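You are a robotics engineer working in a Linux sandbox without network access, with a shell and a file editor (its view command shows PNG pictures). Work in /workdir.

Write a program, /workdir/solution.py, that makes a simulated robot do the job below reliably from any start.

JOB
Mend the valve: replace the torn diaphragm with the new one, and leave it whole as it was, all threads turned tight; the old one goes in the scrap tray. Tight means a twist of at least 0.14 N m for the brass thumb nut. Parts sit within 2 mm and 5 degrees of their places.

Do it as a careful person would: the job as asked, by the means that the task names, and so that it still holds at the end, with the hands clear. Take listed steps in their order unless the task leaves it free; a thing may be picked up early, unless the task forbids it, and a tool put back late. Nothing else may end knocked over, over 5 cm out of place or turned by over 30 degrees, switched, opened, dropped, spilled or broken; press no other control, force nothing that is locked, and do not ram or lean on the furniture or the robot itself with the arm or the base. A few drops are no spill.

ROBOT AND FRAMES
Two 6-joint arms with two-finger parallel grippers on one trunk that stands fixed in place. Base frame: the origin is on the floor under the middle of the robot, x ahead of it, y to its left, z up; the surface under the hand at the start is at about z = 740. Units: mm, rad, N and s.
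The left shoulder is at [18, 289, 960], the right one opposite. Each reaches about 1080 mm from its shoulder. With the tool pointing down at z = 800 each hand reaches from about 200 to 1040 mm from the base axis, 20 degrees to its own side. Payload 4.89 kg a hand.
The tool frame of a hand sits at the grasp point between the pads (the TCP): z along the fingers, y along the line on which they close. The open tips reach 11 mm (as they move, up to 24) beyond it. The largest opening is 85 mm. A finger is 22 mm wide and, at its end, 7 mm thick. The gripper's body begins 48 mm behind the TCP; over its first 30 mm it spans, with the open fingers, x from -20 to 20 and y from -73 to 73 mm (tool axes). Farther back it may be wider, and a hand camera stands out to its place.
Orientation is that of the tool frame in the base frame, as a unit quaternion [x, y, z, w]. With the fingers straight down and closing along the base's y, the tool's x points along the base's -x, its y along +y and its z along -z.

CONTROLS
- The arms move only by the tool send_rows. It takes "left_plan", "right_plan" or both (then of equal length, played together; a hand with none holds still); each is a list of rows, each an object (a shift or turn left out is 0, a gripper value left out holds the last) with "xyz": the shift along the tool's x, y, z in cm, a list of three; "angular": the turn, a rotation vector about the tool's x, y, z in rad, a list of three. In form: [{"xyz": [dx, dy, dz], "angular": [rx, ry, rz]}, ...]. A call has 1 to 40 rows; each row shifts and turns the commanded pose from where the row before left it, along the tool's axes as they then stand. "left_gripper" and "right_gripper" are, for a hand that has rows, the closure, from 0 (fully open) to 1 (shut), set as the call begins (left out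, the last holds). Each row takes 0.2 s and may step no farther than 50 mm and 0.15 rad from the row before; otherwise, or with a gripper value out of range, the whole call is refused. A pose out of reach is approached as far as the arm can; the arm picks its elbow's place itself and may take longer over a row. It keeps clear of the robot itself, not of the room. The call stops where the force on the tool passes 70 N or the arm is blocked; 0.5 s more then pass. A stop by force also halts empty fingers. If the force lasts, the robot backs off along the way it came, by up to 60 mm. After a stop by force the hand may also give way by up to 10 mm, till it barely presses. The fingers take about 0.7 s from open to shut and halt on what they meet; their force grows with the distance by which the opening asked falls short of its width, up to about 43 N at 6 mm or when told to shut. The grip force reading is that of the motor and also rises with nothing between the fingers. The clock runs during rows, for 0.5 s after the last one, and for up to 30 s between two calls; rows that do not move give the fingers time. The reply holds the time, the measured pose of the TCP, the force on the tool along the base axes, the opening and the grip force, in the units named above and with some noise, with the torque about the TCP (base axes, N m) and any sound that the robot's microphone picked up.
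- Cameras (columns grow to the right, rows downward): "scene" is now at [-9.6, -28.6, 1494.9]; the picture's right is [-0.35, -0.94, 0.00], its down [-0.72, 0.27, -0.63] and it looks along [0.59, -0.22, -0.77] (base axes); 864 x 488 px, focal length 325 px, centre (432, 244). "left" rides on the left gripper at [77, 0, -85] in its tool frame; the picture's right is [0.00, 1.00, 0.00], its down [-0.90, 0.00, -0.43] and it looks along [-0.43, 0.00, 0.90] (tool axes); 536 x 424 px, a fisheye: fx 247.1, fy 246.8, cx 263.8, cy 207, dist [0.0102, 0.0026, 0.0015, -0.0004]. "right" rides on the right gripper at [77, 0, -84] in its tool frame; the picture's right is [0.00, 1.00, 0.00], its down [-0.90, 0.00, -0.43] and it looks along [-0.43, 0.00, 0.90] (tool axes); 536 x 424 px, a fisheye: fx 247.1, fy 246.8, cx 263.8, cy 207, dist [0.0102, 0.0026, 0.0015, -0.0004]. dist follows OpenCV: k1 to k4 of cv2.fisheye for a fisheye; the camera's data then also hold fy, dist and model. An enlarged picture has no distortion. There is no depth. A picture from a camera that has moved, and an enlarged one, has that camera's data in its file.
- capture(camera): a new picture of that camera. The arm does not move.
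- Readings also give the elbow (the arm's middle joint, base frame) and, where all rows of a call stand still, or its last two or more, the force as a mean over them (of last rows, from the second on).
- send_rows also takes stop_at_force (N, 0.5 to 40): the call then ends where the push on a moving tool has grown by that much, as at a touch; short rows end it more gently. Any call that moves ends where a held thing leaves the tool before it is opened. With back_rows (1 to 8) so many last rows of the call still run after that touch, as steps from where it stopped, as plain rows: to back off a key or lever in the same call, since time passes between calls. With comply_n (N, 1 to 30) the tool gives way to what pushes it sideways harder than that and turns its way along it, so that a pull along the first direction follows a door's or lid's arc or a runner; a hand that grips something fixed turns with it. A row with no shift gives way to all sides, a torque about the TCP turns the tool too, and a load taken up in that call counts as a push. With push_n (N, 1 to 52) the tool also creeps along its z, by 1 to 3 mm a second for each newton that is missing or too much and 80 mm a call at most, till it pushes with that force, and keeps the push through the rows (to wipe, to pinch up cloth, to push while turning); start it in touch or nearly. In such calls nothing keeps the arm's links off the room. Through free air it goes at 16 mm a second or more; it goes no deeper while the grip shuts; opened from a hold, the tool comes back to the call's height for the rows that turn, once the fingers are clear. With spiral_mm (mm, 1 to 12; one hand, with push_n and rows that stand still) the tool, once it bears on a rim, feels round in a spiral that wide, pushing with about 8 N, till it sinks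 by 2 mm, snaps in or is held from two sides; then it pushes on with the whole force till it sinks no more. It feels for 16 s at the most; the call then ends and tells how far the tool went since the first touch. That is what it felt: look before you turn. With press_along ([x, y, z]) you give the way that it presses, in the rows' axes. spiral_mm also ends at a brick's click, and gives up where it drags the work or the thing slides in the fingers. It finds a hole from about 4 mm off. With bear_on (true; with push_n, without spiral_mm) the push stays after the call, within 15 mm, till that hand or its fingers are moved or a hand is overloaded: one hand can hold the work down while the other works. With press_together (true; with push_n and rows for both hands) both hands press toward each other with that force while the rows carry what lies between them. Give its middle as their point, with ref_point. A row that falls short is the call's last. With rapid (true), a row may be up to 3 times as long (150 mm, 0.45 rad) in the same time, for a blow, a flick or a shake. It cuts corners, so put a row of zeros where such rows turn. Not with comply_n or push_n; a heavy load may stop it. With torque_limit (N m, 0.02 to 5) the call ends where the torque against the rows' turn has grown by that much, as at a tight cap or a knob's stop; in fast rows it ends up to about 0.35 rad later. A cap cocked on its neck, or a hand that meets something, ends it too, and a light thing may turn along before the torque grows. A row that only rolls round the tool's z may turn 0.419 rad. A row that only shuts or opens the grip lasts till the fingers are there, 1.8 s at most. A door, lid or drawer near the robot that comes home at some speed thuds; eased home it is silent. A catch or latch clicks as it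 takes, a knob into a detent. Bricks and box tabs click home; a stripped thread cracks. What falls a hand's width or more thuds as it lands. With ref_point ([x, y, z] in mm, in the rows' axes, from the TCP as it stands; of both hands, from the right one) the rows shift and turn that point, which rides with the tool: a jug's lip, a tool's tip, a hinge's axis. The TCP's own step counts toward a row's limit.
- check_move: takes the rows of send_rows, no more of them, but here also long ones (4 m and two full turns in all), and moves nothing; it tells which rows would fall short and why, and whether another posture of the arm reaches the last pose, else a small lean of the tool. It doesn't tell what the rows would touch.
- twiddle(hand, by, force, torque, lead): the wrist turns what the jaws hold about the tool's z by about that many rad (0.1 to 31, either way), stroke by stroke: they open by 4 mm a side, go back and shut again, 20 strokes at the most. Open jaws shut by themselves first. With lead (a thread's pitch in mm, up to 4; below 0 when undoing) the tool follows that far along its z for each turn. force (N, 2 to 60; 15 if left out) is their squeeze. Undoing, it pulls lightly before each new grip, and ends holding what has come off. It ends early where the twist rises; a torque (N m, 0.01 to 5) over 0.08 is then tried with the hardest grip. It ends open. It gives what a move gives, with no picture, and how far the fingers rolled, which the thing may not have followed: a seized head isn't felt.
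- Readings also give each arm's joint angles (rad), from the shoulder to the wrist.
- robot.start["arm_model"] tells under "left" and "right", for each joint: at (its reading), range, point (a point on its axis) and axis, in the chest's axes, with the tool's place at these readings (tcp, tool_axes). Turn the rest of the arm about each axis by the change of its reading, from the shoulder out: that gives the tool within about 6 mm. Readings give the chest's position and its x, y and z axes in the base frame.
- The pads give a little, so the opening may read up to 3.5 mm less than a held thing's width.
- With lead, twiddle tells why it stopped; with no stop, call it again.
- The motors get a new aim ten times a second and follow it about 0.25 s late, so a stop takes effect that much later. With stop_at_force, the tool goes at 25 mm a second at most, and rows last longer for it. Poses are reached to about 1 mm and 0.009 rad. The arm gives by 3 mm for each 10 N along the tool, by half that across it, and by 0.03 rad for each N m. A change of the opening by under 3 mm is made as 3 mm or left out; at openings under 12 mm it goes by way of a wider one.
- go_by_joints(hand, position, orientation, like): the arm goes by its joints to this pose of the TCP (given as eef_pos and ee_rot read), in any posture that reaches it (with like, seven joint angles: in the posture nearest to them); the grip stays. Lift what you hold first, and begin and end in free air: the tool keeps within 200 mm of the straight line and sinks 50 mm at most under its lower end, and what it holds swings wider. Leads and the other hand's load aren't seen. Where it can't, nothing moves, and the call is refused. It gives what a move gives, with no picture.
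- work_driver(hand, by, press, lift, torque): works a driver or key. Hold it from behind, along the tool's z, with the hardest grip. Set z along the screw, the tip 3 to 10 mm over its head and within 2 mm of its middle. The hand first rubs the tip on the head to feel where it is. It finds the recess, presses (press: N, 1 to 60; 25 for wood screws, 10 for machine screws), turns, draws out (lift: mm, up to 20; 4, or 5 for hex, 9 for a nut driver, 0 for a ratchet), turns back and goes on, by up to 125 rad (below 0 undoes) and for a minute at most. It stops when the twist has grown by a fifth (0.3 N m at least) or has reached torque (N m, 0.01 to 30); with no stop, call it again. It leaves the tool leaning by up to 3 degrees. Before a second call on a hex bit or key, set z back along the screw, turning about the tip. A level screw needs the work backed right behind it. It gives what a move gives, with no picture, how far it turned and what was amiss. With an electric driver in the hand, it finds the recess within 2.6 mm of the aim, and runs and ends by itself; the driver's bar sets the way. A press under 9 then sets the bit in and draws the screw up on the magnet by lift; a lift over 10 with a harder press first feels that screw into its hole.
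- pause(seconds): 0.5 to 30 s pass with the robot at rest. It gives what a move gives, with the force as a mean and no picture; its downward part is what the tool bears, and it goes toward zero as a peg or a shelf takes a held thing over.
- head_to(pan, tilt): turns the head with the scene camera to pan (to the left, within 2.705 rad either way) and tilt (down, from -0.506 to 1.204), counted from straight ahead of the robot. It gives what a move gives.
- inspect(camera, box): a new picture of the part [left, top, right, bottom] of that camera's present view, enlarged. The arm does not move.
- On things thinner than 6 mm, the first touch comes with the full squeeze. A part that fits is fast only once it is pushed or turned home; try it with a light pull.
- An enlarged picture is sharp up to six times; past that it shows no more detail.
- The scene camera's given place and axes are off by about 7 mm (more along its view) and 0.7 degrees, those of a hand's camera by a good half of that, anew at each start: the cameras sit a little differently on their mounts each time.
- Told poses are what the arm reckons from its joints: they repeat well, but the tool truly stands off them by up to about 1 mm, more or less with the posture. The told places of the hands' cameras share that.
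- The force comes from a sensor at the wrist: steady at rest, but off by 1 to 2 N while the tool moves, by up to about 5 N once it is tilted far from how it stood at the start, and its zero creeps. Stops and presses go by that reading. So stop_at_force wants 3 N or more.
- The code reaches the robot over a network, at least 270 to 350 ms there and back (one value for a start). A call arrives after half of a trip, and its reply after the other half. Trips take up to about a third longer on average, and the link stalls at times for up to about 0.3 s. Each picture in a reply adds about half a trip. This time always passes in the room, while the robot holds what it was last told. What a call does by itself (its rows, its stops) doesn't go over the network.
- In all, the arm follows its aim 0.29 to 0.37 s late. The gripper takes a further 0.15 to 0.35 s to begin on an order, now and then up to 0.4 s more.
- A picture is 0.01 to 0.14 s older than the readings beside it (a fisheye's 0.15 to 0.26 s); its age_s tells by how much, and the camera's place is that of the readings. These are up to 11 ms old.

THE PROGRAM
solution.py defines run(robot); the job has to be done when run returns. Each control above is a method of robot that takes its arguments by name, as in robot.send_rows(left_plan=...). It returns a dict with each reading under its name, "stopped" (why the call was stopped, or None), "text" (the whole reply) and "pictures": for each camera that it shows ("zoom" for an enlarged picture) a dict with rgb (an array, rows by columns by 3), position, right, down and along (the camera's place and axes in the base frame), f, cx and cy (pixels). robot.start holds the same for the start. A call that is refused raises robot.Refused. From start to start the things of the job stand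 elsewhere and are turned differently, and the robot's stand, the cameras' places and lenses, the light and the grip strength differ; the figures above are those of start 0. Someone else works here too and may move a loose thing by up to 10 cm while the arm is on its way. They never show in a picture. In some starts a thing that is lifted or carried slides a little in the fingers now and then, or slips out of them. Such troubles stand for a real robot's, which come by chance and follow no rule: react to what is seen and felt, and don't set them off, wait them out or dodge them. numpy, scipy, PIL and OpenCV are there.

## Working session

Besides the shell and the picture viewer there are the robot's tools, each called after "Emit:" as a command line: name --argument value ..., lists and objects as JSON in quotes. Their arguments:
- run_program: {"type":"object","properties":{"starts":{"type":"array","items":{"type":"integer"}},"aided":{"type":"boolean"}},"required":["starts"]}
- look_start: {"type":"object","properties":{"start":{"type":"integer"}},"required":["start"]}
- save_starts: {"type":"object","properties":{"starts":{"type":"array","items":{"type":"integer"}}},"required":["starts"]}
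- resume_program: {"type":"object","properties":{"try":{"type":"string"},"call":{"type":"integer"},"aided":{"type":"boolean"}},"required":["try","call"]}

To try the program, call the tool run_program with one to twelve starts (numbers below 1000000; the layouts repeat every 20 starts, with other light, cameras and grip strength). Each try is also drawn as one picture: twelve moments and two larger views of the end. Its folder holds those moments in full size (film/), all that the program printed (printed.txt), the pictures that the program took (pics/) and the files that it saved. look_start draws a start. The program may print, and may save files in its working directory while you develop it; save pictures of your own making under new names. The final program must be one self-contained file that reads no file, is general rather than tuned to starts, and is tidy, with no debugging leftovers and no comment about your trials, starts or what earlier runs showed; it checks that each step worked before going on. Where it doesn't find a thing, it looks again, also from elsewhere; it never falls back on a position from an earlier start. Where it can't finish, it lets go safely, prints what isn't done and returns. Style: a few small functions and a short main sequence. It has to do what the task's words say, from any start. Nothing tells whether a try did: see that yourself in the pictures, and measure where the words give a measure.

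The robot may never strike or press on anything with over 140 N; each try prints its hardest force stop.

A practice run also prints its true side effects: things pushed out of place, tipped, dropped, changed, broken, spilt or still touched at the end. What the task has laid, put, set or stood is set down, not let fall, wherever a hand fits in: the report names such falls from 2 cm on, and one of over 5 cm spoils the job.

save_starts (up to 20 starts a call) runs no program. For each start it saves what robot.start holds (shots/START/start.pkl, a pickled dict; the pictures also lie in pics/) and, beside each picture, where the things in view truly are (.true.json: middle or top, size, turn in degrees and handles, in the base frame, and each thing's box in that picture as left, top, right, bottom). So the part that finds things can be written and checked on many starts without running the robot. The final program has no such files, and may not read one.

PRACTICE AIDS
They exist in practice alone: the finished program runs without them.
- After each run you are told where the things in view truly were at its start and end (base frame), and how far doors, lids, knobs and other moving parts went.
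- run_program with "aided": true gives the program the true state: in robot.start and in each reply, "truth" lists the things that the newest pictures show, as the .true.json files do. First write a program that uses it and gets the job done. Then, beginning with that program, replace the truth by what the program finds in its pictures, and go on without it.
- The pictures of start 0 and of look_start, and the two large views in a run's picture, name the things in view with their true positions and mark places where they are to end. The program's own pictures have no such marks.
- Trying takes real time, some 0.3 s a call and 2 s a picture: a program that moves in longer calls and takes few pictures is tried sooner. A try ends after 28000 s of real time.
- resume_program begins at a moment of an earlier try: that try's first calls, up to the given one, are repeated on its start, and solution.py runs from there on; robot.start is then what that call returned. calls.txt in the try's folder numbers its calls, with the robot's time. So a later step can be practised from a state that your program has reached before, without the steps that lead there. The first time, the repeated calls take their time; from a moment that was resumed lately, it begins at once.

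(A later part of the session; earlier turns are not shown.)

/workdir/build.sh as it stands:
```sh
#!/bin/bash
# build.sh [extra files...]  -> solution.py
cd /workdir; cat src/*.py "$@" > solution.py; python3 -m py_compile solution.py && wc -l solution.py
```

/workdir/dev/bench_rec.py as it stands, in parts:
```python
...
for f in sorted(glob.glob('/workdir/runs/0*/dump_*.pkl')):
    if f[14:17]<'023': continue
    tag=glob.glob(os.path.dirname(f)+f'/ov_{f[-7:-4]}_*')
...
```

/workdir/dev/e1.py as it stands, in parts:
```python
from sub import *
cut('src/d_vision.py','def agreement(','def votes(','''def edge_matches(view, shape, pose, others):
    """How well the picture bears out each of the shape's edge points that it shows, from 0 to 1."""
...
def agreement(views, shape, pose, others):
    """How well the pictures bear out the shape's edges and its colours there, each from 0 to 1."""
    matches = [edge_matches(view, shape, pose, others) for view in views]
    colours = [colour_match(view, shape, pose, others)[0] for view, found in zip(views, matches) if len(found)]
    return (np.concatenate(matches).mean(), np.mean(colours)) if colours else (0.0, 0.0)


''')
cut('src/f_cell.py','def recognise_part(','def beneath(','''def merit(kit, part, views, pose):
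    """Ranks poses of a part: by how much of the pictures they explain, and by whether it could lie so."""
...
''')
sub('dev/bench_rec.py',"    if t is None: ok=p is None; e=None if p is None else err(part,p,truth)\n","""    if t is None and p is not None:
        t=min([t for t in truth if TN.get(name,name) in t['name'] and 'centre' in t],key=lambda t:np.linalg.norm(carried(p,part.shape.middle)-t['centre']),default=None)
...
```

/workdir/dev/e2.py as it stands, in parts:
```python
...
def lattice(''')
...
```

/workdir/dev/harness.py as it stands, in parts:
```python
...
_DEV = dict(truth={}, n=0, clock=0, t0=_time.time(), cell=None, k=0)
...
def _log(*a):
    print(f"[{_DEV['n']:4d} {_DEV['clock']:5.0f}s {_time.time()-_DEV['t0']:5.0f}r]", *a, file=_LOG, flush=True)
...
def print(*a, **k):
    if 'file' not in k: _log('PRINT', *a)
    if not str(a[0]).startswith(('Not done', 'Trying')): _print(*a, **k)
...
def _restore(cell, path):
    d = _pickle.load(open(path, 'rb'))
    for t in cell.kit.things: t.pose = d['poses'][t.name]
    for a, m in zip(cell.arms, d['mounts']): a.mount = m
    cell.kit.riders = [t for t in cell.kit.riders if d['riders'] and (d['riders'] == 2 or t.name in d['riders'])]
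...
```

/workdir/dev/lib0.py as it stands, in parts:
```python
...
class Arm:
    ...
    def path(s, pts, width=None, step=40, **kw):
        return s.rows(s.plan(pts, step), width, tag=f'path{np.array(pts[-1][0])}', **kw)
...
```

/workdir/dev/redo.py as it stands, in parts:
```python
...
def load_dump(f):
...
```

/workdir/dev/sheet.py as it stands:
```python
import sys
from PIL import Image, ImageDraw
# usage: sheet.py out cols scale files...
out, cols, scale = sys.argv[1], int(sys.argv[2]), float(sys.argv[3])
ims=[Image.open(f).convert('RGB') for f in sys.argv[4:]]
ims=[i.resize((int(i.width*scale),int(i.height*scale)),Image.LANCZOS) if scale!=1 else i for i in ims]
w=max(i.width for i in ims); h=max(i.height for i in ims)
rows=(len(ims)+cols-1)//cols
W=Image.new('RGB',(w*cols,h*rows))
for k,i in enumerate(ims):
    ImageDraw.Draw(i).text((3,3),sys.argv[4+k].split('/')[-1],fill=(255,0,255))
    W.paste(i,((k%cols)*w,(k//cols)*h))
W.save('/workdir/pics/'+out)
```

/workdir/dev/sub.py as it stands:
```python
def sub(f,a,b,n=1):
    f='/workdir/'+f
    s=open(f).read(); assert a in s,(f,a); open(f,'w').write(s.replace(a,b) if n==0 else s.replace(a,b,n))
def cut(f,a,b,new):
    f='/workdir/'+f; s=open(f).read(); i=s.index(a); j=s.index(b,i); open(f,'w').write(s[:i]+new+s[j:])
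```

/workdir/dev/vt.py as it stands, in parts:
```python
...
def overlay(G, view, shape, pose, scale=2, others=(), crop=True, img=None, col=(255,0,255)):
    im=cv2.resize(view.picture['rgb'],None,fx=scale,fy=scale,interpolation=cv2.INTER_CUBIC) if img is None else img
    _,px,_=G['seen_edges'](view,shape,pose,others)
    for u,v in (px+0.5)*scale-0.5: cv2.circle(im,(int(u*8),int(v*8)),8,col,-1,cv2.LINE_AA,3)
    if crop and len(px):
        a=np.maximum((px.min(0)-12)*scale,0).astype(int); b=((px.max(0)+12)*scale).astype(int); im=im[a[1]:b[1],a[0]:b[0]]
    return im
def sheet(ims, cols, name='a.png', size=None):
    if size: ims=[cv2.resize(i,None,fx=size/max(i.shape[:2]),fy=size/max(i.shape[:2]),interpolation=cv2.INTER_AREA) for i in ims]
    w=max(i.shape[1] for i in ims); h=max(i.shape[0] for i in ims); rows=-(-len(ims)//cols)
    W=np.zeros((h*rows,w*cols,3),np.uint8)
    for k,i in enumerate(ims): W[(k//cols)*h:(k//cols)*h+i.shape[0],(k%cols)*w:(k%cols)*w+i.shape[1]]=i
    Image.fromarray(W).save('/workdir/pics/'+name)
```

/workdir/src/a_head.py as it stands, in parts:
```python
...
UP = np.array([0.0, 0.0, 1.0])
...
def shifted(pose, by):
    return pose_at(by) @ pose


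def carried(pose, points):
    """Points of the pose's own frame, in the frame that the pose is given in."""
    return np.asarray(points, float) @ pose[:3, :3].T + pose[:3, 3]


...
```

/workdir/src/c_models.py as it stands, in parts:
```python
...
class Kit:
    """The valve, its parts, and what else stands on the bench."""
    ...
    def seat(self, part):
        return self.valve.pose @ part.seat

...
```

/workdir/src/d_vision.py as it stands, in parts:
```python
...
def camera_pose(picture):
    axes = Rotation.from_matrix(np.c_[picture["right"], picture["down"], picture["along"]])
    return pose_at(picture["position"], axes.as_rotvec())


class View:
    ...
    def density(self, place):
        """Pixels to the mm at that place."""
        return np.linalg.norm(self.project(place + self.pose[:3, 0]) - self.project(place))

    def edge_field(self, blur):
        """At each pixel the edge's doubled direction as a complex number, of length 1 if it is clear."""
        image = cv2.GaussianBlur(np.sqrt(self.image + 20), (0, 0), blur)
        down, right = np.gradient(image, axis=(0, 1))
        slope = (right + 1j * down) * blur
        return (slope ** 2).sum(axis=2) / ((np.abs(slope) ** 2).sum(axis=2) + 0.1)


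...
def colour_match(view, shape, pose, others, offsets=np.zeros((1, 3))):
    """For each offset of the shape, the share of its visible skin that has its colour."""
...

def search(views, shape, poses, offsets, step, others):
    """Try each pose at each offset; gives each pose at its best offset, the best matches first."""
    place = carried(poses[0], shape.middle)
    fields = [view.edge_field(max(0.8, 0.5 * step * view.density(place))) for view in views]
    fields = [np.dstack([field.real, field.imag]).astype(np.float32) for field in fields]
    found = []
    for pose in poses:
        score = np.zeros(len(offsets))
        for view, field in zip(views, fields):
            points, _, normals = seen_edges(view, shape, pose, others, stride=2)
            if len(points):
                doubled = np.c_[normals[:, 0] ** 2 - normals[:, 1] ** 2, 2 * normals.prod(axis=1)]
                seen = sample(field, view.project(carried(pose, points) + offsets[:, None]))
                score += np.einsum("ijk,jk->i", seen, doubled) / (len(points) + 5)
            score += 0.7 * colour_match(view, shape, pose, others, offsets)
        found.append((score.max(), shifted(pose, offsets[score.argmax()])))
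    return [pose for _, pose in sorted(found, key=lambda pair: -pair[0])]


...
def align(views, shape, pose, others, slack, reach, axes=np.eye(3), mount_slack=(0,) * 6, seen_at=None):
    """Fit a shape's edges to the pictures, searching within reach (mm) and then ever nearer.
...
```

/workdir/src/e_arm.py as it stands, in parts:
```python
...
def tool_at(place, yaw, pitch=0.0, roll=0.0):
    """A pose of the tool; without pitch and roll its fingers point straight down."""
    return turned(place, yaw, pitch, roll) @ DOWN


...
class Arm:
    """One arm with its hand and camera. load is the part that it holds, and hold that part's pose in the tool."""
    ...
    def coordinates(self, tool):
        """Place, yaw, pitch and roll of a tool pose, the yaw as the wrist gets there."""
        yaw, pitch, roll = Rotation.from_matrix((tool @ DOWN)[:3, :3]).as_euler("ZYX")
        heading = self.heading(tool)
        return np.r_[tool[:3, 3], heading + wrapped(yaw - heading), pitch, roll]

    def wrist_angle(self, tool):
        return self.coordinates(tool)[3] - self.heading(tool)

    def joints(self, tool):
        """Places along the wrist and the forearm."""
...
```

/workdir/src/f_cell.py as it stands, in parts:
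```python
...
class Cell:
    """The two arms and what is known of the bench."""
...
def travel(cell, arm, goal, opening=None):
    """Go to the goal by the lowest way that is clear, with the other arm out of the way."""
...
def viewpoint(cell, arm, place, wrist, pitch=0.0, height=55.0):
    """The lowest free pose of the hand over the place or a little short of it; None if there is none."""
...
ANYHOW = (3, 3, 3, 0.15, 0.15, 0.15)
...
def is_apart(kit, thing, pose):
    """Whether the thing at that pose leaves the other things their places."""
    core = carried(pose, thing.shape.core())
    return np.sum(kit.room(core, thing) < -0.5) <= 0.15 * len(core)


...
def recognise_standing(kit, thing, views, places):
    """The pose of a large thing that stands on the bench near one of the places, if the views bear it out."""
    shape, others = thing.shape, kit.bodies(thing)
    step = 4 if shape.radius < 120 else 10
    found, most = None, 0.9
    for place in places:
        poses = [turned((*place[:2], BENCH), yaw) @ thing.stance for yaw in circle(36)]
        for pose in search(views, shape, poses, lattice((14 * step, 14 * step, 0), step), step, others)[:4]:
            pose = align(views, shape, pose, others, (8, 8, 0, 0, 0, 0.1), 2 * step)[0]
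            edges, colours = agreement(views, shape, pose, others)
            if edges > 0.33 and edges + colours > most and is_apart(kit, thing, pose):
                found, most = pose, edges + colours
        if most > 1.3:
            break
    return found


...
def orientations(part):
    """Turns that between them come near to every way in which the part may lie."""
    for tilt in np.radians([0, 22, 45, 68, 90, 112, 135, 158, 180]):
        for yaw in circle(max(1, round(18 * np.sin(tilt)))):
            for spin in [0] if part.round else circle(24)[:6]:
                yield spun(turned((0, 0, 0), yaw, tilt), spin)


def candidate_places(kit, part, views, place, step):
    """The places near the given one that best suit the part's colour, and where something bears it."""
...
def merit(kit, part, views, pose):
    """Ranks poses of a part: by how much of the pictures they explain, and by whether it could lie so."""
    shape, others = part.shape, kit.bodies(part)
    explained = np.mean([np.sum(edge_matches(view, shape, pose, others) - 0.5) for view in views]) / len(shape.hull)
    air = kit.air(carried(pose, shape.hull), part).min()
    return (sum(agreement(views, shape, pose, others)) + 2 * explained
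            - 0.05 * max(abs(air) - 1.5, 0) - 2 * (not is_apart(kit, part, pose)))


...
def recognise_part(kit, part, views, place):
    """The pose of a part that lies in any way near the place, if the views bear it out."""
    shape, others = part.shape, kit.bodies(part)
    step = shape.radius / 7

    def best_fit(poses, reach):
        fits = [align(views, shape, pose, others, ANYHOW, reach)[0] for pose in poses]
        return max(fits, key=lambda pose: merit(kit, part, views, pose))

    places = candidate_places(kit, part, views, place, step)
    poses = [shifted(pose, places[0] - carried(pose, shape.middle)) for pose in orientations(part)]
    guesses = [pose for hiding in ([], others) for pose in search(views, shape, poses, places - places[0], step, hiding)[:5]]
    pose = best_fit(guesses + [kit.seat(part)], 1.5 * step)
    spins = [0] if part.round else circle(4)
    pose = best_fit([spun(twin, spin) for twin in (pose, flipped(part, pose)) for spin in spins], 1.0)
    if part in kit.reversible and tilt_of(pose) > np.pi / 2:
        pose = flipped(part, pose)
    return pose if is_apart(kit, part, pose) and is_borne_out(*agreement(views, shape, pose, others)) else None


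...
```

View /workdir/pics/a.png

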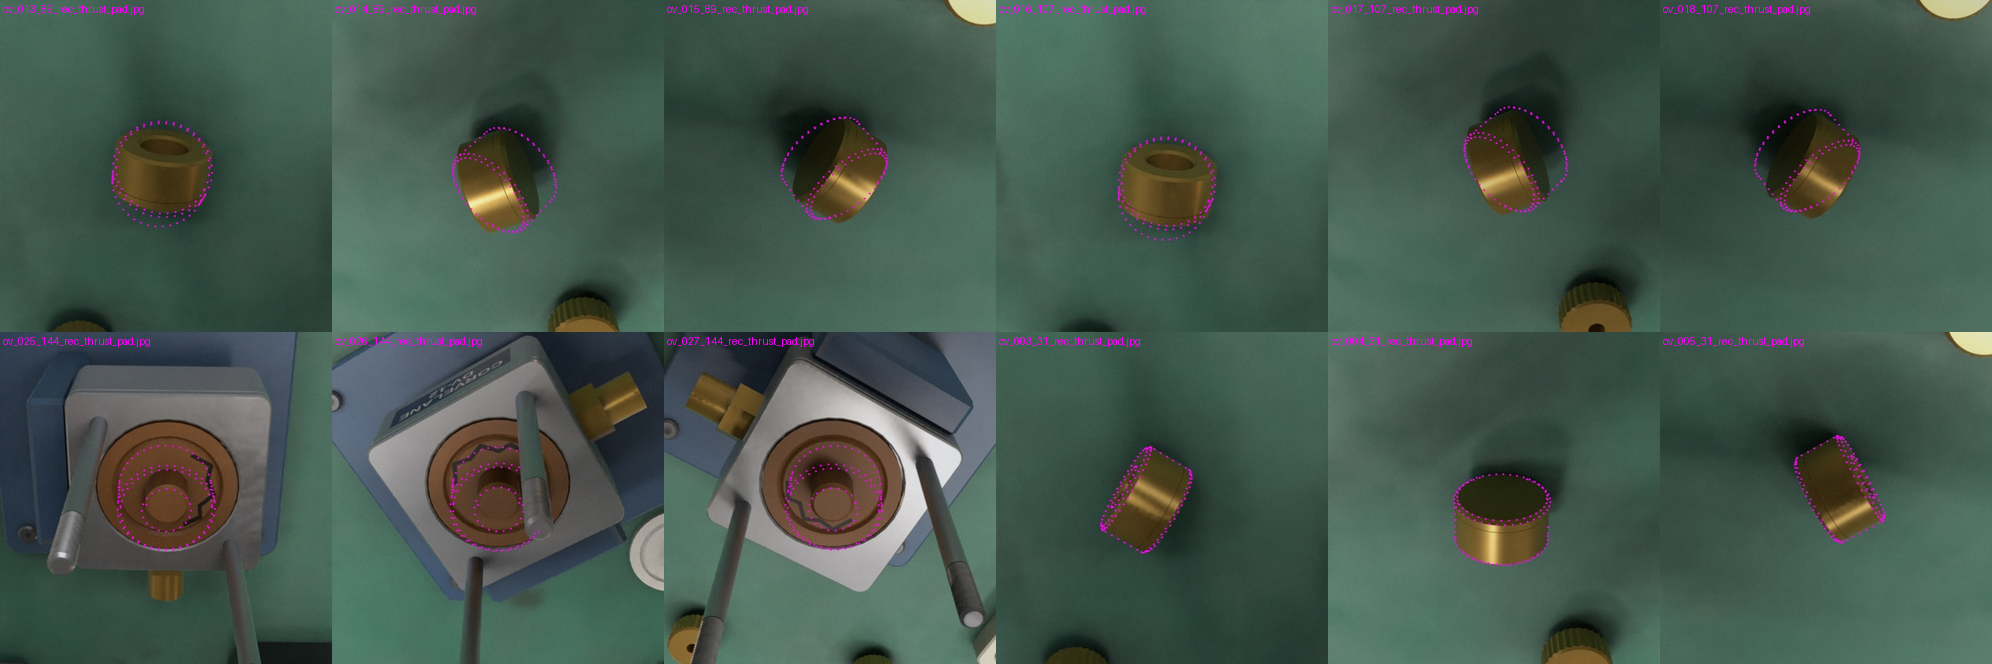

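```bash
cd /workdir/dev && cat /tmp/b0.txt /tmp/b1.txt /tmp/b2.txt | grep "^ok" | grep -v "> None" | sed -E 's/.*array\(\[([0-9. ]+)\]\)\) .*/\1/' | sort -n | head -12 | tr '\n' ';'; echo; cat > t12.py <<'EOF'
from redo import *
kit=Kit()
for f in ['029_start4/dump_015','028_start131/dump_114']:
    views,pose,others,truth,kind,name=load_dump(f'/workdir/runs/{f}.pkl')
    part=kit.pad; shape=part.shape; kit.bodies=lambda *a: others; kit.valve.pose=others[0][1]
    t=[t for t in truth if 'pad' in t['name']][0]; c=np.array(t['centre'],float); print(t)
    step=shape.radius/7
    places=candidate_places(kit,part,views,c,step); print('cand',places[0]-c,np.linalg.norm(places-c,axis=1).min(),places.mean(0)-c)
    poses=[shifted(p,places[0]-carried(p,shape.middle)) for p in orientations(part)]
    for p in search(views,shape,poses,places-places[0],step,[])[:4]: print(carried(p,shape.middle)-c,p[:3,2])
    poses=[shifted(p,c-carried(p,shape.middle)) for p in orientations(part)]
    for p in search(views,shape,poses,lattice((2,2,2),1),step,[])[:3]:
        q=align(views,shape,p,others,ANYHOW,1.5*step)[0]
        print('true-centred',carried(p,shape.middle)-c,p[:3,2],agreement(views,shape,q,others))
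EOF
python3 t12.py
```

```text
ok   023_start0/d 023 new diaphragm truth 0 747 -> (array([-0.74,  0.34, -0.4 ]), 1, array([0.86, 0.94])) 6s;ok   023_start0/d 036 air cylinder truth 0 837 -> (array([-0.59,  0.29, -0.46]), 0, array([0.88, 0.77])) 45s;ok   023_start0/d 042 air cylinder truth 0 755 -> (array([-0.56,  0.43, -0.46]), 0, array([0.89, 0.85])) 41s;ok   023_start0/d 068 air cylinder truth 0 755 -> (array([-0.59,  0.26, -0.29]), 0, array([0.89, 0.86])) 43s;ok   023_start0/d 072 air cylinder truth 0 755 -> (array([-0.51,  0.31, -0.55]), 0, array([0.89, 0.86])) 42s;ok   023_start1/d 023 new diaphragm truth 0 747 -> (array([-0.33,  0.11, -0.21]), 1, array([0.92, 0.94])) 6s;ok   023_start1/d 045 torn diaphragm truth 153 815 -> (array([-0.24, -0.2 ,  0.61]), 152, array([0.93, 0.96])) 6s;ok   023_start1/d 050 torn diaphragm truth 180 747 -> (array([-0.9 ,  0.11, -0.15]), 178, array([0.94, 0.95])) 6s;ok   023_start1/d 055 torn diaphragm truth 180 747 -> (array([-0.66, -0.42, -0.07]), 180, array([0.96, 0.97])) 5s;ok   023_start1/d 058 torn diaphragm truth 180 747 -> (array([-0.77, -0.42, -0.28]), 180, array([0.99, 0.98])) 6s;ok   023_start1/d 063 torn diaphragm truth 180 747 -> (array([-0.02, -0.34, -0.24]), 180, array([0.94, 0.99])) 5s;ok   023_start2/d 023 new diaphragm truth 0 747 -> (array([0.45, 0.71, 0.07]), 0, array([0.89, 0.93])) 6s;
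{'name': 'brass thrust pad', 'centre': [461.0, -113.0, 752.0], 'size': [26.0, 26.0, 14.0], 'yaw': -28.0, 'tilt': 86, 'foot_top_z': [735.0, 770.0]}
cand [ 0.   -2.06  2.06] 0.0 [-0.61 -0.41 -2.77]
[ 0.    2.06 -2.06] [-0.08 -0.37  0.93]
[0.   2.06 0.  ] [ 0.09 -0.7   0.71]
[ 0.    2.06 -2.06] [-0.25 -0.66  0.71]
[0.   2.06 0.  ] [-0.53 -0.47  0.71]
true-centred [ 0.  1. -1.] [-0.08 -0.37  0.93] (np.float32(0.40766588), np.float64(0.7852317489495798))
true-centred [0. 2. 0.] [ 0.09 -0.7   0.71] (np.float32(0.45287526), np.float64(0.8762369791666668))
true-centred [ 1.  2. -1.] [-0.25 -0.66  0.71] (np.float32(0.41094744), np.float64(0.8733762254901961))
{'name': 'brass thrust pad', 'centre': [605.0, -48.0, 753.0], 'size': [26.0, 26.0, 14.0], 'yaw': -179.0, 'tilt': 86, 'foot_top_z': [735.0, 770.0]}
cand [0. 0. 0.] 0.0 [-0.24 -0.5  -3.87]
[ 0.    0.   -4.12] [0. 0. 1.]
[ 0.    2.06 -2.06] [ 0.23 -0.29  0.93]
[-2.06  2.06 -2.06] [ 0.09 -0.7   0.71]
[ 0.    0.   -2.06] [0.23 0.29 0.93]
true-centred [-1.  2. -1.] [ 0.23 -0.29  0.93] (np.float32(0.45867354), np.float64(0.8079837403711485))
true-centred [-1.  0. -2.] [0.23 0.29 0.93] (np.float32(0.44731706), np.float64(0.8221912202380951))
true-centred [-1.  0. -2.] [0. 0. 1.] (np.float32(0.42621917), np.float64(0.779459361869748))
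```

```bash
cd /workdir/dev && cat > t12.py <<'EOF'
from redo import *
kit=Kit(); ims=[]
for f in ['029_start4/dump_015','028_start131/dump_114']:
    views,pose,others,truth,kind,name=load_dump(f'/workdir/runs/{f}.pkl')
    part=kit.pad; shape=part.shape
    t=[t for t in truth if 'pad' in t['name']][0]; c=np.array(t['centre'],float)
    poses=[shifted(p,c-carried(p,shape.middle)) for p in orientations(part) if abs(p[2,2])<0.1]
    fits=[align(views,shape,p,others,ANYHOW,3)[0] for p in poses]
    ag=[agreement(views,shape,p,others) for p in fits]; k=int(np.argmax([a[0] for a in ag])); print(np.array(ag).T, fits[k][:3,2],poses[k][:3,2],carried(fits[k],shape.middle)-c)
    for v in views:
        ims.append(overlay(G,v,shape,fits[k],1)); print(colour_match(v,shape,fits[k],[]),colour_match(v,shape,pose,[]), v.density(c))
    for v in views:
        fl=v.edge_field(max(0.8,0.5*2.06*v.density(c))); im=(np.abs(fl)*255).astype(np.uint8); ims.append(overlay(G,v,shape,fits[k],1,img=np.dstack([im]*3).copy()))
sheet(ims,6,size=300)
EOF
python3 t12.py
```

```text
[[0.3  0.34 0.32 0.95 0.95 0.37 0.32 0.34 0.28 0.29 0.32 0.35 0.86 0.86 0.35 0.33 0.35 0.3 ]
 [0.68 0.72 0.66 0.4  0.41 0.49 0.74 0.72 0.68 0.74 0.76 0.54 0.42 0.45 0.53 0.73 0.75 0.7 ]] [0.3  0.95 0.07] [0.17 0.98 0.  ] [-0.33  0.17  0.5 ]
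[0.96] [0.86] 5.964397378614251
[0.11] [0.77] 5.901771044663519
[0.15] [0.87] 5.933137594459993
[[0.32 0.39 0.41 0.43 0.96 0.95 0.37 0.38 0.34 0.34 0.38 0.38 0.43 0.87 0.87 0.35 0.34 0.33]
 [0.81 0.8  0.77 0.75 0.8  0.8  0.75 0.88 0.83 0.8  0.74 0.74 0.73 0.78 0.82 0.75 0.87 0.84]] [0.01 1.   0.07] [0.17 0.98 0.  ] [-0.33  0.24  0.  ]
[0.93] [0.85] 6.092553647041086
[0.97] [0.91] 6.201048865969653
[0.51] [0.86] 5.505065873632674
```

View /workdir/pics/a.png

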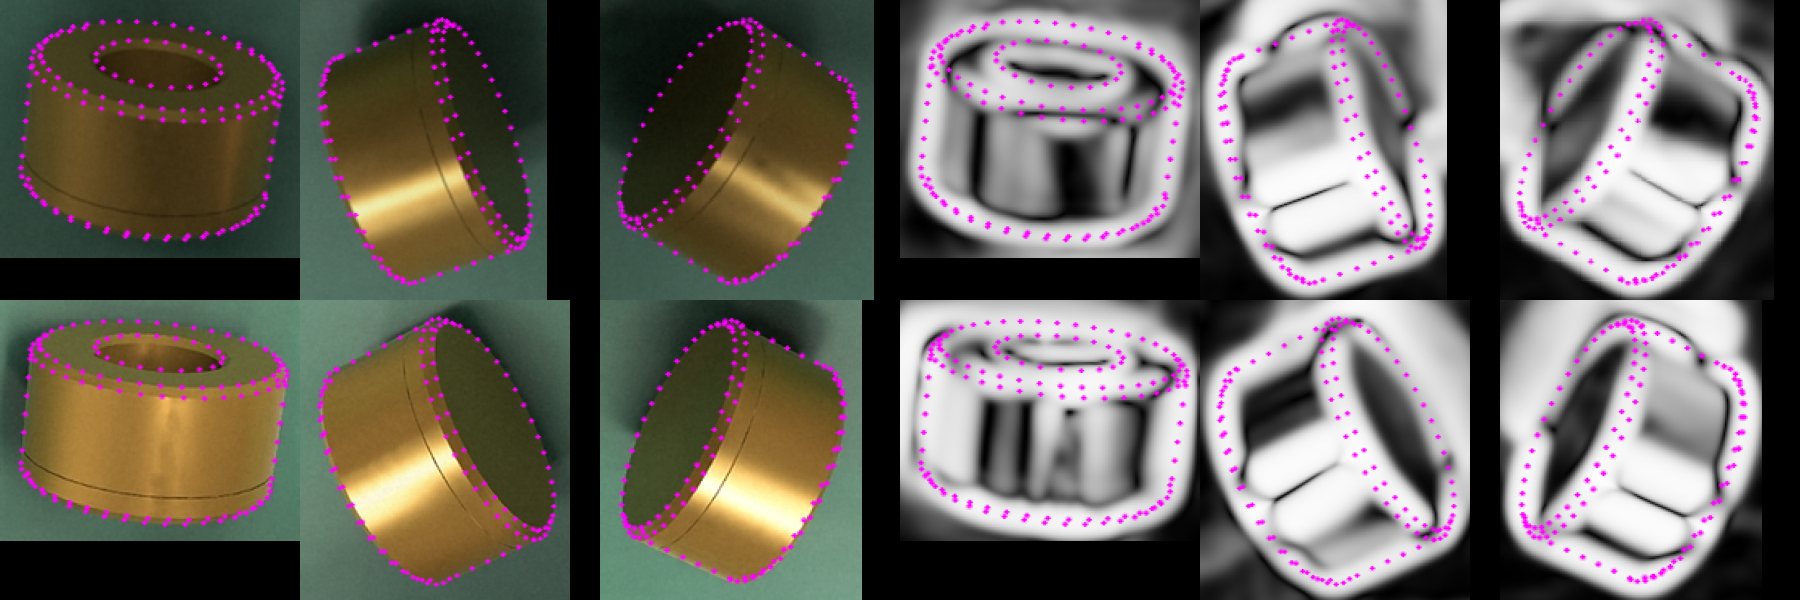

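```bash
cd /workdir/dev && cat > e3.py <<'EOF'
from sub import *
sub('src/d_vision.py','def search(views, shape, poses, offsets, step, others):','def search(views, shape, poses, offsets, step, others, colour_weight=0.7):')
sub('src/d_vision.py','score += 0.7 * colour_match(','score += colour_weight * colour_match(')
sub('src/f_cell.py','''    guesses = [pose for hiding in ([], others) for pose in search(views, shape, poses, places - places[0], step, hiding)[:5]]
    pose = best_fit(guesses + [kit.seat(part)], 1.5 * step)
''','''    by_edges = search(views, shape, poses, places - places[0], step, [], colour_weight=0.1)
    by_colours = search(views, shape, by_edges[:120], places - places[0], step, others)
    pose = best_fit([*by_edges[:12], *by_colours[:8], kit.seat(part)], 1.5 * step)
''')
sub('src/f_cell.py','''    return (sum(agreement(views, shape, pose, others)) + 2 * explained
            - 0.05 * max(abs(air) - 1.5, 0) - 2 * (not is_apart(kit, part, pose)))
''','''    edges, colours = agreement(views, shape, pose, others)
    return edges + 0.5 * colours + 2 * explained - 0.05 * max(abs(air) - 1.5, 0) - 2 * (not is_apart(kit, part, pose))
''')
sub('src/f_cell.py','by_edges[:120], places - places[0], step, others)','by_edges[:120], lattice((2 * step,) * 3, step), step, others)')
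sub('dev/bench_rec.py',"if f[14:17]<'023': continue","if f[14:17]<'023' or f[14:17]=='029' and 30<int(f[-7:-4])<340: continue")
EOF
python3 e3.py; export OMP_NUM_THREADS=1 OPENBLAS_NUM_THREADS=1; (python3 bench_rec.py 0 2 > /tmp/b0.txt 2>&1 &); (python3 bench_rec.py 1 2 > /tmp/b1.txt 2>&1 &); cd ..; ls runs/029_start4/pics | wc -l; ls runs/029_start4/pics | sed -n 600,604p; grep -B2 -A3 "^\[ 598" runs/029_start4/log.txt | cut -c1-200;  grep -B2 -A1 "^\[1990" runs/029_start4/log.txt | cut -c1-200; grep -B3 -A2 "^\[1994" runs/029_start4/log.txt | cut -c1-200; cat runs/029_start4/printed.txt | head
```

```text
1846
1669_right.png
1670_zoom.json
1670_zoom.png
1673_right.json
1673_right.png
[ 582  2023s  1830r] recognise thrust pad [ 630.05 -369.97  747.2 ] None agree [0.31 0.56] ov120
[ 595  2056s  1859r] recognise thrust pad [ 630.05 -305.52  747.2 ] None agree [0. 0.] ov123
[ 598  2069s  1866r] PRINT Trying again: the right arm fell short.
[ 601  2074s  1870r]    call send_rows right [ 622.6 -396.5  942.9] F [-6.9, -3.3, 3.3] o 85.3 stopped in row 2 (right hand): the force on the tool passed its limit  
[ 601  2074s  1870r] PRINT Trying again: the right arm met something.
[ 617  2109s  1900r] recognise thrust pad [ 459.52 -111.02  748.33] None agree [0.43 0.87] ov126
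[1982  5355s  4819r] hold front thumb nut [ 3.34 -0.   20.15] lean 176.5  err [ 0.15  1.14 -1.44] tilt 115 yaw 143.0 True agree [0.97 1.  ] ov409
[1984  5363s  4827r] lower front thumb nut 4.31 xy [-0.34 -0.02] F [1.9 0.6 0.9]
[1990  5372s  4836r] PRINT Trying again: the left arm fell short.
[1994  5378s  4839r] PRINT Trying again: the left arm fell short.
[1982  5355s  4819r] hold front thumb nut [ 3.34 -0.   20.15] lean 176.5  err [ 0.15  1.14 -1.44] tilt 115 yaw 143.0 True agree [0.97 1.  ] ov409
[1984  5363s  4827r] lower front thumb nut 4.31 xy [-0.34 -0.02] F [1.9 0.6 0.9]
[1990  5372s  4836r] PRINT Trying again: the left arm fell short.
[1994  5378s  4839r] PRINT Trying again: the left arm fell short.
[2008  5402s  4866r] recognise front thumb nut [499.62 -70.1  750.06] at [499.68 -91.51 747.  ] tilt 0.4 yaw -138.6 | err [ 0.68  0.49 -0.  ] tilt 0 yaw -115.0 agree [0.97 0.94] ov412
[2008  5402s  4866r] ##### upright front thumb nut at [499.68 -91.51 747.  ] tilt 0.4 yaw -138.6 | err [ 0.68  0.49 -0.  ] tilt 0 yaw -115.0
```

```bash
cd /workdir && ls runs/029_start4/pics | sort -n | awk -F_ '{print $1}' | uniq | tr '\n' ' ' | cut -c1-300; echo; cat > dev/t14.py <<'EOF'
from redo import *
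st=pickle.load(open('/workdir/shots/4/start.pkl','rb'))
class R: start=st
arms={n:Arm(R,n) for n in('left','right')}
for f in sorted(glob.glob('/workdir/runs/029_start4/pics/*_right.json')+glob.glob('/workdir/runs/029_start4/pics/*_left.json'),key=lambda f:int(os.path.basename(f).split('_')[0])):
    n=int(os.path.basename(f).split('_')[0])
    if 890<n<935 or 2290<n<2322:
        a=arms[f.split('_')[-1][:-5]]; d=json.load(open(f)); tool=camera_pose(d)@a.tool_from_camera
        print(n,a.name,a.coordinates(tool),'wrist',round(a.wrist_angle(tool),2),'span',round(np.linalg.norm(a.joints(tool)[0]-a.base)))
print(arms['right'].base, st['arm_model']['right'])
EOF
cd dev; python3 t14.py; sed -n 2294,2312p ../runs/029_start4/calls.txt | tr '\n' ';'
```

```text
356 362 363 369 370 371 380 381 384 385 388 389 392 393 400 401 402 410 411 414 415 418 419 423 424 430 431 432 440 441 445 446 449 450 453 456 459 460 463 464 468 469 472 473 476 477 480 481 485 486 489 490 493 494 498 499 502 503 506 508 512 515 516 519 520 523 524 528 529 532 533 536 537 540 544 

891 right [ 696.36 -321.06  822.65    2.05   -0.01   -0.  ] wrist 2.1 span 540
895 right [ 697.44 -319.19  822.76   -0.05    0.01   -0.  ] wrist -0.01 span 543
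899 right [ 698.08 -321.55  822.59   -2.15    0.     -0.  ] wrist -2.09 span 542
904 left [ 499.83 -309.84  959.35    0.13    0.      0.  ] wrist 1.0 span 780
908 right [ 667.   -342.96  822.73    2.01    0.      0.  ] wrist 2.1 span 508
912 right [ 667.86 -340.16  822.18   -0.08    0.      0.  ] wrist 0.0 span 510
917 right [ 668.69 -342.42  822.32   -2.19   -0.      0.  ] wrist -2.1 span 510
921 right [ 629.56 -339.8   822.31    2.01    0.01    0.  ] wrist 2.1 span 471
925 right [ 630.4  -337.94  822.51   -0.1     0.     -0.  ] wrist -0.01 span 473
929 right [ 631.16 -339.5   822.45   -2.19    0.     -0.  ] wrist -2.1 span 474
933 right [ 666.81 -370.6   822.48    1.97   -0.     -0.  ] wrist 2.11 span 504
2297 left [ 480.27 -190.6   826.74    1.32    0.      0.  ] wrist 2.1 span 638
2301 left [ 479.3  -189.67  826.68   -0.79   -0.      0.  ] wrist -0.0 span 637
2305 left [ 480.11 -190.16  826.64   -2.89    0.      0.01] wrist -2.11 span 635
2309 left [ 501.17 -110.19  791.12   -1.56    1.04    0.01] wrist -0.68 span 790
2316 left [484.96 -61.68 808.93  -0.49  -0.79  -0.01] wrist 0.2 span 398
2317 left [484.96 -61.68 808.93  -0.49  -0.79  -0.01] wrist 0.2 span 398
[  60.1 -420.1  960.1] {'at': [-0.21258, 0.06248, 0.0, 1.64724, 1.70972, 1.57184, -0.21293], 'range': [[-2.96706, 2.96706], [-1.65806, 1.95477], [0.0, 0.0], [0.03491, 2.86234], [-1.15192, 4.76475], [-2.96706, 2.96706], [-3.05433, 3.05433]], 'point': [[60.0, -420.0, 0.0], [89.1, -285.1, 0.0], [89.1, -285.1, 0.0], [87.4, -418.8, 424.2], [466.9, -500.7, 369.9], [493.7, -376.5, 369.9], [591.4, -397.8, 269.9]], 'axis': [[0.0, 0.0, 1.0], [0.211, 0.9775, 0.0], [0.0, 0.0, 0.0], [0.211, 0.9775, 0.0], [-0.211, -0.9775, 0.0], [-0.9775, 0.211, 0.0001], [-0.0003, -0.0011, -1.0]], 'slides': [False, False, False, False, False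, False, False], 'tcp': [591.4, -397.9, 127.8], 'tool_axes': [[-1.0, -0.0003, 0.0003], [-0.0003, 1.0, -0.0011], [-0.0003, -0.0011, -1.0]]}
2294 5356.9 s inspect;2295 5360.8 s send_rows;2296 5362.6 s send_rows;2297 5363.8 s send_rows;2298 5365.6 s send_rows;2299 5366.9 s send_rows;2300 5369.4 s send_rows;2301 5371.2 s send_rows;2302 5372.4 s send_rows;2303 5373.8 s send_rows;2304 5375.0 s send_rows;2305 5376.3 s send_rows;2306 5377.6 s send_rows;2307 5379.0 s send_rows;2308 5380.4 s send_rows;2309 5381.6 s send_rows;2310 5388.0 s send_rows;2311 5388.4 s capture;2312 5388.9 s inspect;
```

```bash
cd /workdir/dev && cat > t14.py <<'EOF'
from redo import *
st=pickle.load(open('/workdir/shots/4/start.pkl','rb'))
class R: start=st
arms={n:Arm(R,n) for n in('left','right')}
k=0
for f in sorted(glob.glob('/workdir/runs/029_start4/pics/*.json'),key=lambda f:int(os.path.basename(f).split('_')[0])):
    n=int(os.path.basename(f).split('_')[0]); cam=f.split('_')[-1][:-5]
    if cam=='zoom': k+=1; continue
    if cam in arms and (n>1000 and n<1050):
        a=arms[cam]; d=json.load(open(f)); tool=camera_pose(d)@a.tool_from_camera
        print(n,k,a.name,a.coordinates(tool),'wrist',round(a.wrist_angle(tool),2),'span',round(np.linalg.norm(a.joints(tool)[0]-a.base)))
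EOF
python3 t14.py; ls ../runs/029_start4 | grep -v -E "^(ov|dump)_"; ls ../runs/029_start4/film; sed -n 896,925p ../runs/029_start4/calls.txt | tr '\n' ';'
```

```text
1001 127 left [620.84  80.57 959.72  -1.54  -0.    -0.  ] wrist -1.2 span 593
1005 127 left [ 463.41 -119.3   824.72    1.36    0.01   -0.  ] wrist 2.09 span 568
1009 128 left [ 463.46 -118.98  824.45   -0.72    0.      0.  ] wrist 0.01 span 570
1013 129 left [ 464.16 -118.26  823.92   -2.83   -0.      0.  ] wrist -2.1 span 569
1017 130 left [464.45  32.54 863.04   1.57   0.     0.01] wrist 2.09 span 468
1021 131 left [464.65  33.18 863.2   -0.52  -0.     0.01] wrist 0.01 span 467
1025 132 left [464.84  34.22 863.18  -2.62  -0.     0.01] wrist -2.1 span 465
1029 133 left [460.01  -7.3  822.76   1.51   0.    -0.  ] wrist 2.1 span 481
1033 134 left [459.87  -6.43 822.08  -0.59   0.    -0.  ] wrist -0.01 span 481
1037 135 left [460.51  -6.64 821.82  -2.69   0.     0.  ] wrist -2.1 span 481
1042 136 left [620.26 -50.06 891.34   1.59   0.    -0.  ] wrist 2.1 span 643
1046 137 left [620.67 -50.08 892.2   -0.51   0.     0.01] wrist 0.0 span 644
calls.txt
film
film.png
log.txt
pics
printed.txt
solution.py
00_0s.png
01_100s.png
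02_276s.png
03_523s.png
04_902s.png
05_1387s.png
06_1917s.png
07_2916s.png
08_3413s.png
09_3989s.png
10_4915s.png
11_5712s.png
896 2040.5 s send_rows;897 2041.7 s send_rows;898 2042.1 s capture;899 2042.7 s inspect;900 2047.6 s send_rows;901 2048.9 s send_rows;902 2049.2 s capture;903 2049.8 s inspect;904 2054.7 s send_rows;905 2056.0 s send_rows;906 2056.3 s capture;907 2056.9 s inspect;908 2063.7 s send_rows;909 2068.0 s send_rows;910 2069.2 s send_rows;911 2070.4 s send_rows;912 2073.0 s send_rows;913 2074.2 s send_rows;914 2075.9 s send_rows;915 2078.5 s send_rows;916 2082.9 s send_rows;917 2084.3 s send_rows;918 2092.5 s send_rows;919 2094.4 s send_rows;920 2095.0 s capture;921 2095.6 s inspect;922 2100.5 s send_rows;923 2101.7 s send_rows;924 2102.1 s capture;925 2102.6 s inspect;
```

```bash
cd /workdir/dev && sed -i 's/n>1000 and n<1050/n>965 and n<1002/' t14.py && python3 t14.py
```

```text
968 122 left [ 617.88 -289.39  822.87   -0.76    0.     -0.  ] wrist -0.0 span 800
972 123 left [ 618.38 -289.73  822.17   -2.86    0.     -0.  ] wrist -2.1 span 800
986 124 left [ 460.14 -111.6   823.17    1.38    0.01    0.  ] wrist 2.1 span 561
990 125 left [ 459.41 -110.84  823.3    -0.72   -0.      0.  ] wrist 0.0 span 561
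994 126 left [ 461.28 -110.75  824.1    -2.83   -0.      0.  ] wrist -2.11 span 561
998 127 left [569.76 -50.14 959.98  -0.55   0.     0.01] wrist 0.01 span 630
1001 127 left [620.84  80.57 959.72  -1.54  -0.    -0.  ] wrist -1.2 span 593
```

```bash
cd /workdir && cat > dev/s_short.py <<'EOF'
def _scenario(robot):
    cell = Cell(robot); _restore(cell, '/workdir/runs/019_start4/state_312.pkl'); kit = cell.kit
    left, right = cell.arms
    _DEV['verbose'] = True
    for place in ([630, -410, 747], [700, -400, 747], [630, -380, 760]):
        try:
            travel(cell, left, tool_at((618.4, -289.7, 823), -2.86), 85)
            _log('left there')
            tool = viewpoint(cell, right, np.array(place, float) + 15 * UP, 2.1, height=60)
            _log('goal', right.coordinates(tool))
            travel(cell, right, tool, 85)
        except Trouble as t:
            _log('TROUBLE', t, left.coordinates(left.pose), right.coordinates(right.pose))
            r = robot.pause(seconds=0.5); _log(r['text'])
            break
EOF
./build.sh dev/harness.py dev/s_short.py
```

```text
1605 solution.py
```

Emit:
run_program --starts '[4]' --aided true

```text
start 4: the program ran to its end; ended at 20 s after 8 calls; force stops 1, the hardest at 78 N; side effects: none; picture: runs/030_start4/film.png
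truly, at the start (base frame, mm): new diaphragm middle [713.0, -16.0, 747.0], turned -118.0 degrees; guide plate middle [620.0, -50.0, 816.0], turned -90.0 degrees; air cylinder middle [620.0, -56.0, 837.0], turned -90.0 degrees; valve cover middle [620.0, -50.0, 862.0], turned -90.0 degrees; brass thumb nut middle [601.0, -31.0, 879.0], turned -90.0 degrees; brass thumb nut middle [639.0, -69.0, 879.0], turned -90.0 degrees; scrap top [670.0, -350.0, 744.0], turned -90.0 degrees; scrap tray middle [670.0, -350.0, 757.0], turned -90.0 degrees; leaflet middle [862.0, 45.0, 873.0], turned -91.0 degrees
truly, at the end (base frame, mm): new diaphragm middle [713.0, -16.0, 747.0], turned -118.0 degrees; guide plate middle [620.0, -50.0, 816.0], turned -90.0 degrees; air cylinder middle [620.0, -56.0, 837.0], turned -90.0 degrees; valve cover middle [620.0, -50.0, 862.0], turned -90.0 degrees; brass thumb nut middle [601.0, -31.0, 879.0], turned -90.0 degrees; brass thumb nut middle [639.0, -69.0, 879.0], turned -90.0 degrees; scrap top [670.0, -350.0, 744.0], turned -90.0 degrees; scrap tray middle [670.0, -350.0, 757.0], turned -90.0 degrees; next batch carton middle [930.0, -660.0, 800.0], turned -86.0 degrees; leaflet middle [862.0, 45.0, 873.0], turned -91.0 degrees
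```

```bash
cd /workdir && cut -c1-420 runs/030_start4/log.txt | head -50; python3 dev/sheet.py a.png 2 1 runs/030_start4/film/11_* runs/030_start4/film/08_*
```

```text
[   1     2s     1r]    call send_rows right [ 399.8 -500.2 1149.8] F [-0.8, 0.1, -0.6] o 85.3  
[   2     8s     5r]    call send_rows left [ 618.2 -289.2  823.1] F [0.3, -0.2, 1.1] o 85.3  
[   3     9s     6r]    call send_rows left [ 618.4 -289.2  822.8] F [0.7, 0.4, 0.6] o 85.3  
[   3     9s     6r] left there
[   3     9s     6r] goal [ 630.   -410.    822.      1.88    0.      0.  ]
[   4    11s     7r]    call send_rows left [ 616.8 -287.9  929. ] F [0.8, 0.2, 0.3] o 85.3  
[   5    16s     9r]    call send_rows right [ 628.6 -409.9  820.8] F [0.1, -0.5, -0.5] o 85.3  
[   6    17s    10r]    call send_rows right [ 629.7 -410.   821.9] F [-0.3, -0.5, -1.0] o 85.3  
[   7    18s    11r]    call send_rows right [ 628.  -412.4  940.7] F [-6.8, 1.3, 5.3] o 85.3 stopped in row 5 (left hand): the force on the tool passed its limit a 
[   7    18s    11r] TROUBLE the right arm met something [ 616.8  -287.9   929.     -2.86    0.      0.  ] [ 628.   -412.4   940.7     1.88   -0.01    0.01]
[   8    20s    12r]    call pause left [ 630.7 -303.1  975. ] F [3.4, 0.5, 1.4] o 85.3  
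[   8    20s    12r] clock: 19.8
left_eef_pos: [630.7, -303.1, 975.0]
left_ee_rot: [0.989, 0.13, 0.015, 0.068]
left_contact_force: [3.4, 0.5, 1.4]
left_mean force: [3.14, 0.94, 1.48]
left_moment: [-0.02, 0.23, 0.18]
left_opening: 85.3
left_grip_force: 0.0
left_joint angles: [0.74, 1.232, 0.0, 0.077, 1.435, 1.506, -2.138]
left_elbow: [352.3, 145.0, 1101.1]
right_eef_pos: [626.6, -418.6, 901.6]
right_ee_rot: [0.802, -0.597, -0.022, 0.015]
right_contact_force: [-2.6, -0.6, -0.8]
right_mean force: [-2.92, -1.0, -0.74]
right_moment: [-0.01, -0.31, 0.16]
right_opening: 85.3
right_grip_force: 0.1
right_joint angles: [-0.232, 0.325, 0.0, 1.824, 2.096, 1.58, -2.094]
right_elbow: [193.9, -444.2, 1363.0]
chest position: [-0.0, 0.0, 960.1]
chest axes: [[1.0, 0.0, 0.0], [0.0, 1.0, 0.0], [0.0, 0.0, 1.0]]
head pan, tilt: [-0.284, 0.81]
stops so far: 1, the hardest at 78 N
[   8    20s    12r] end
```

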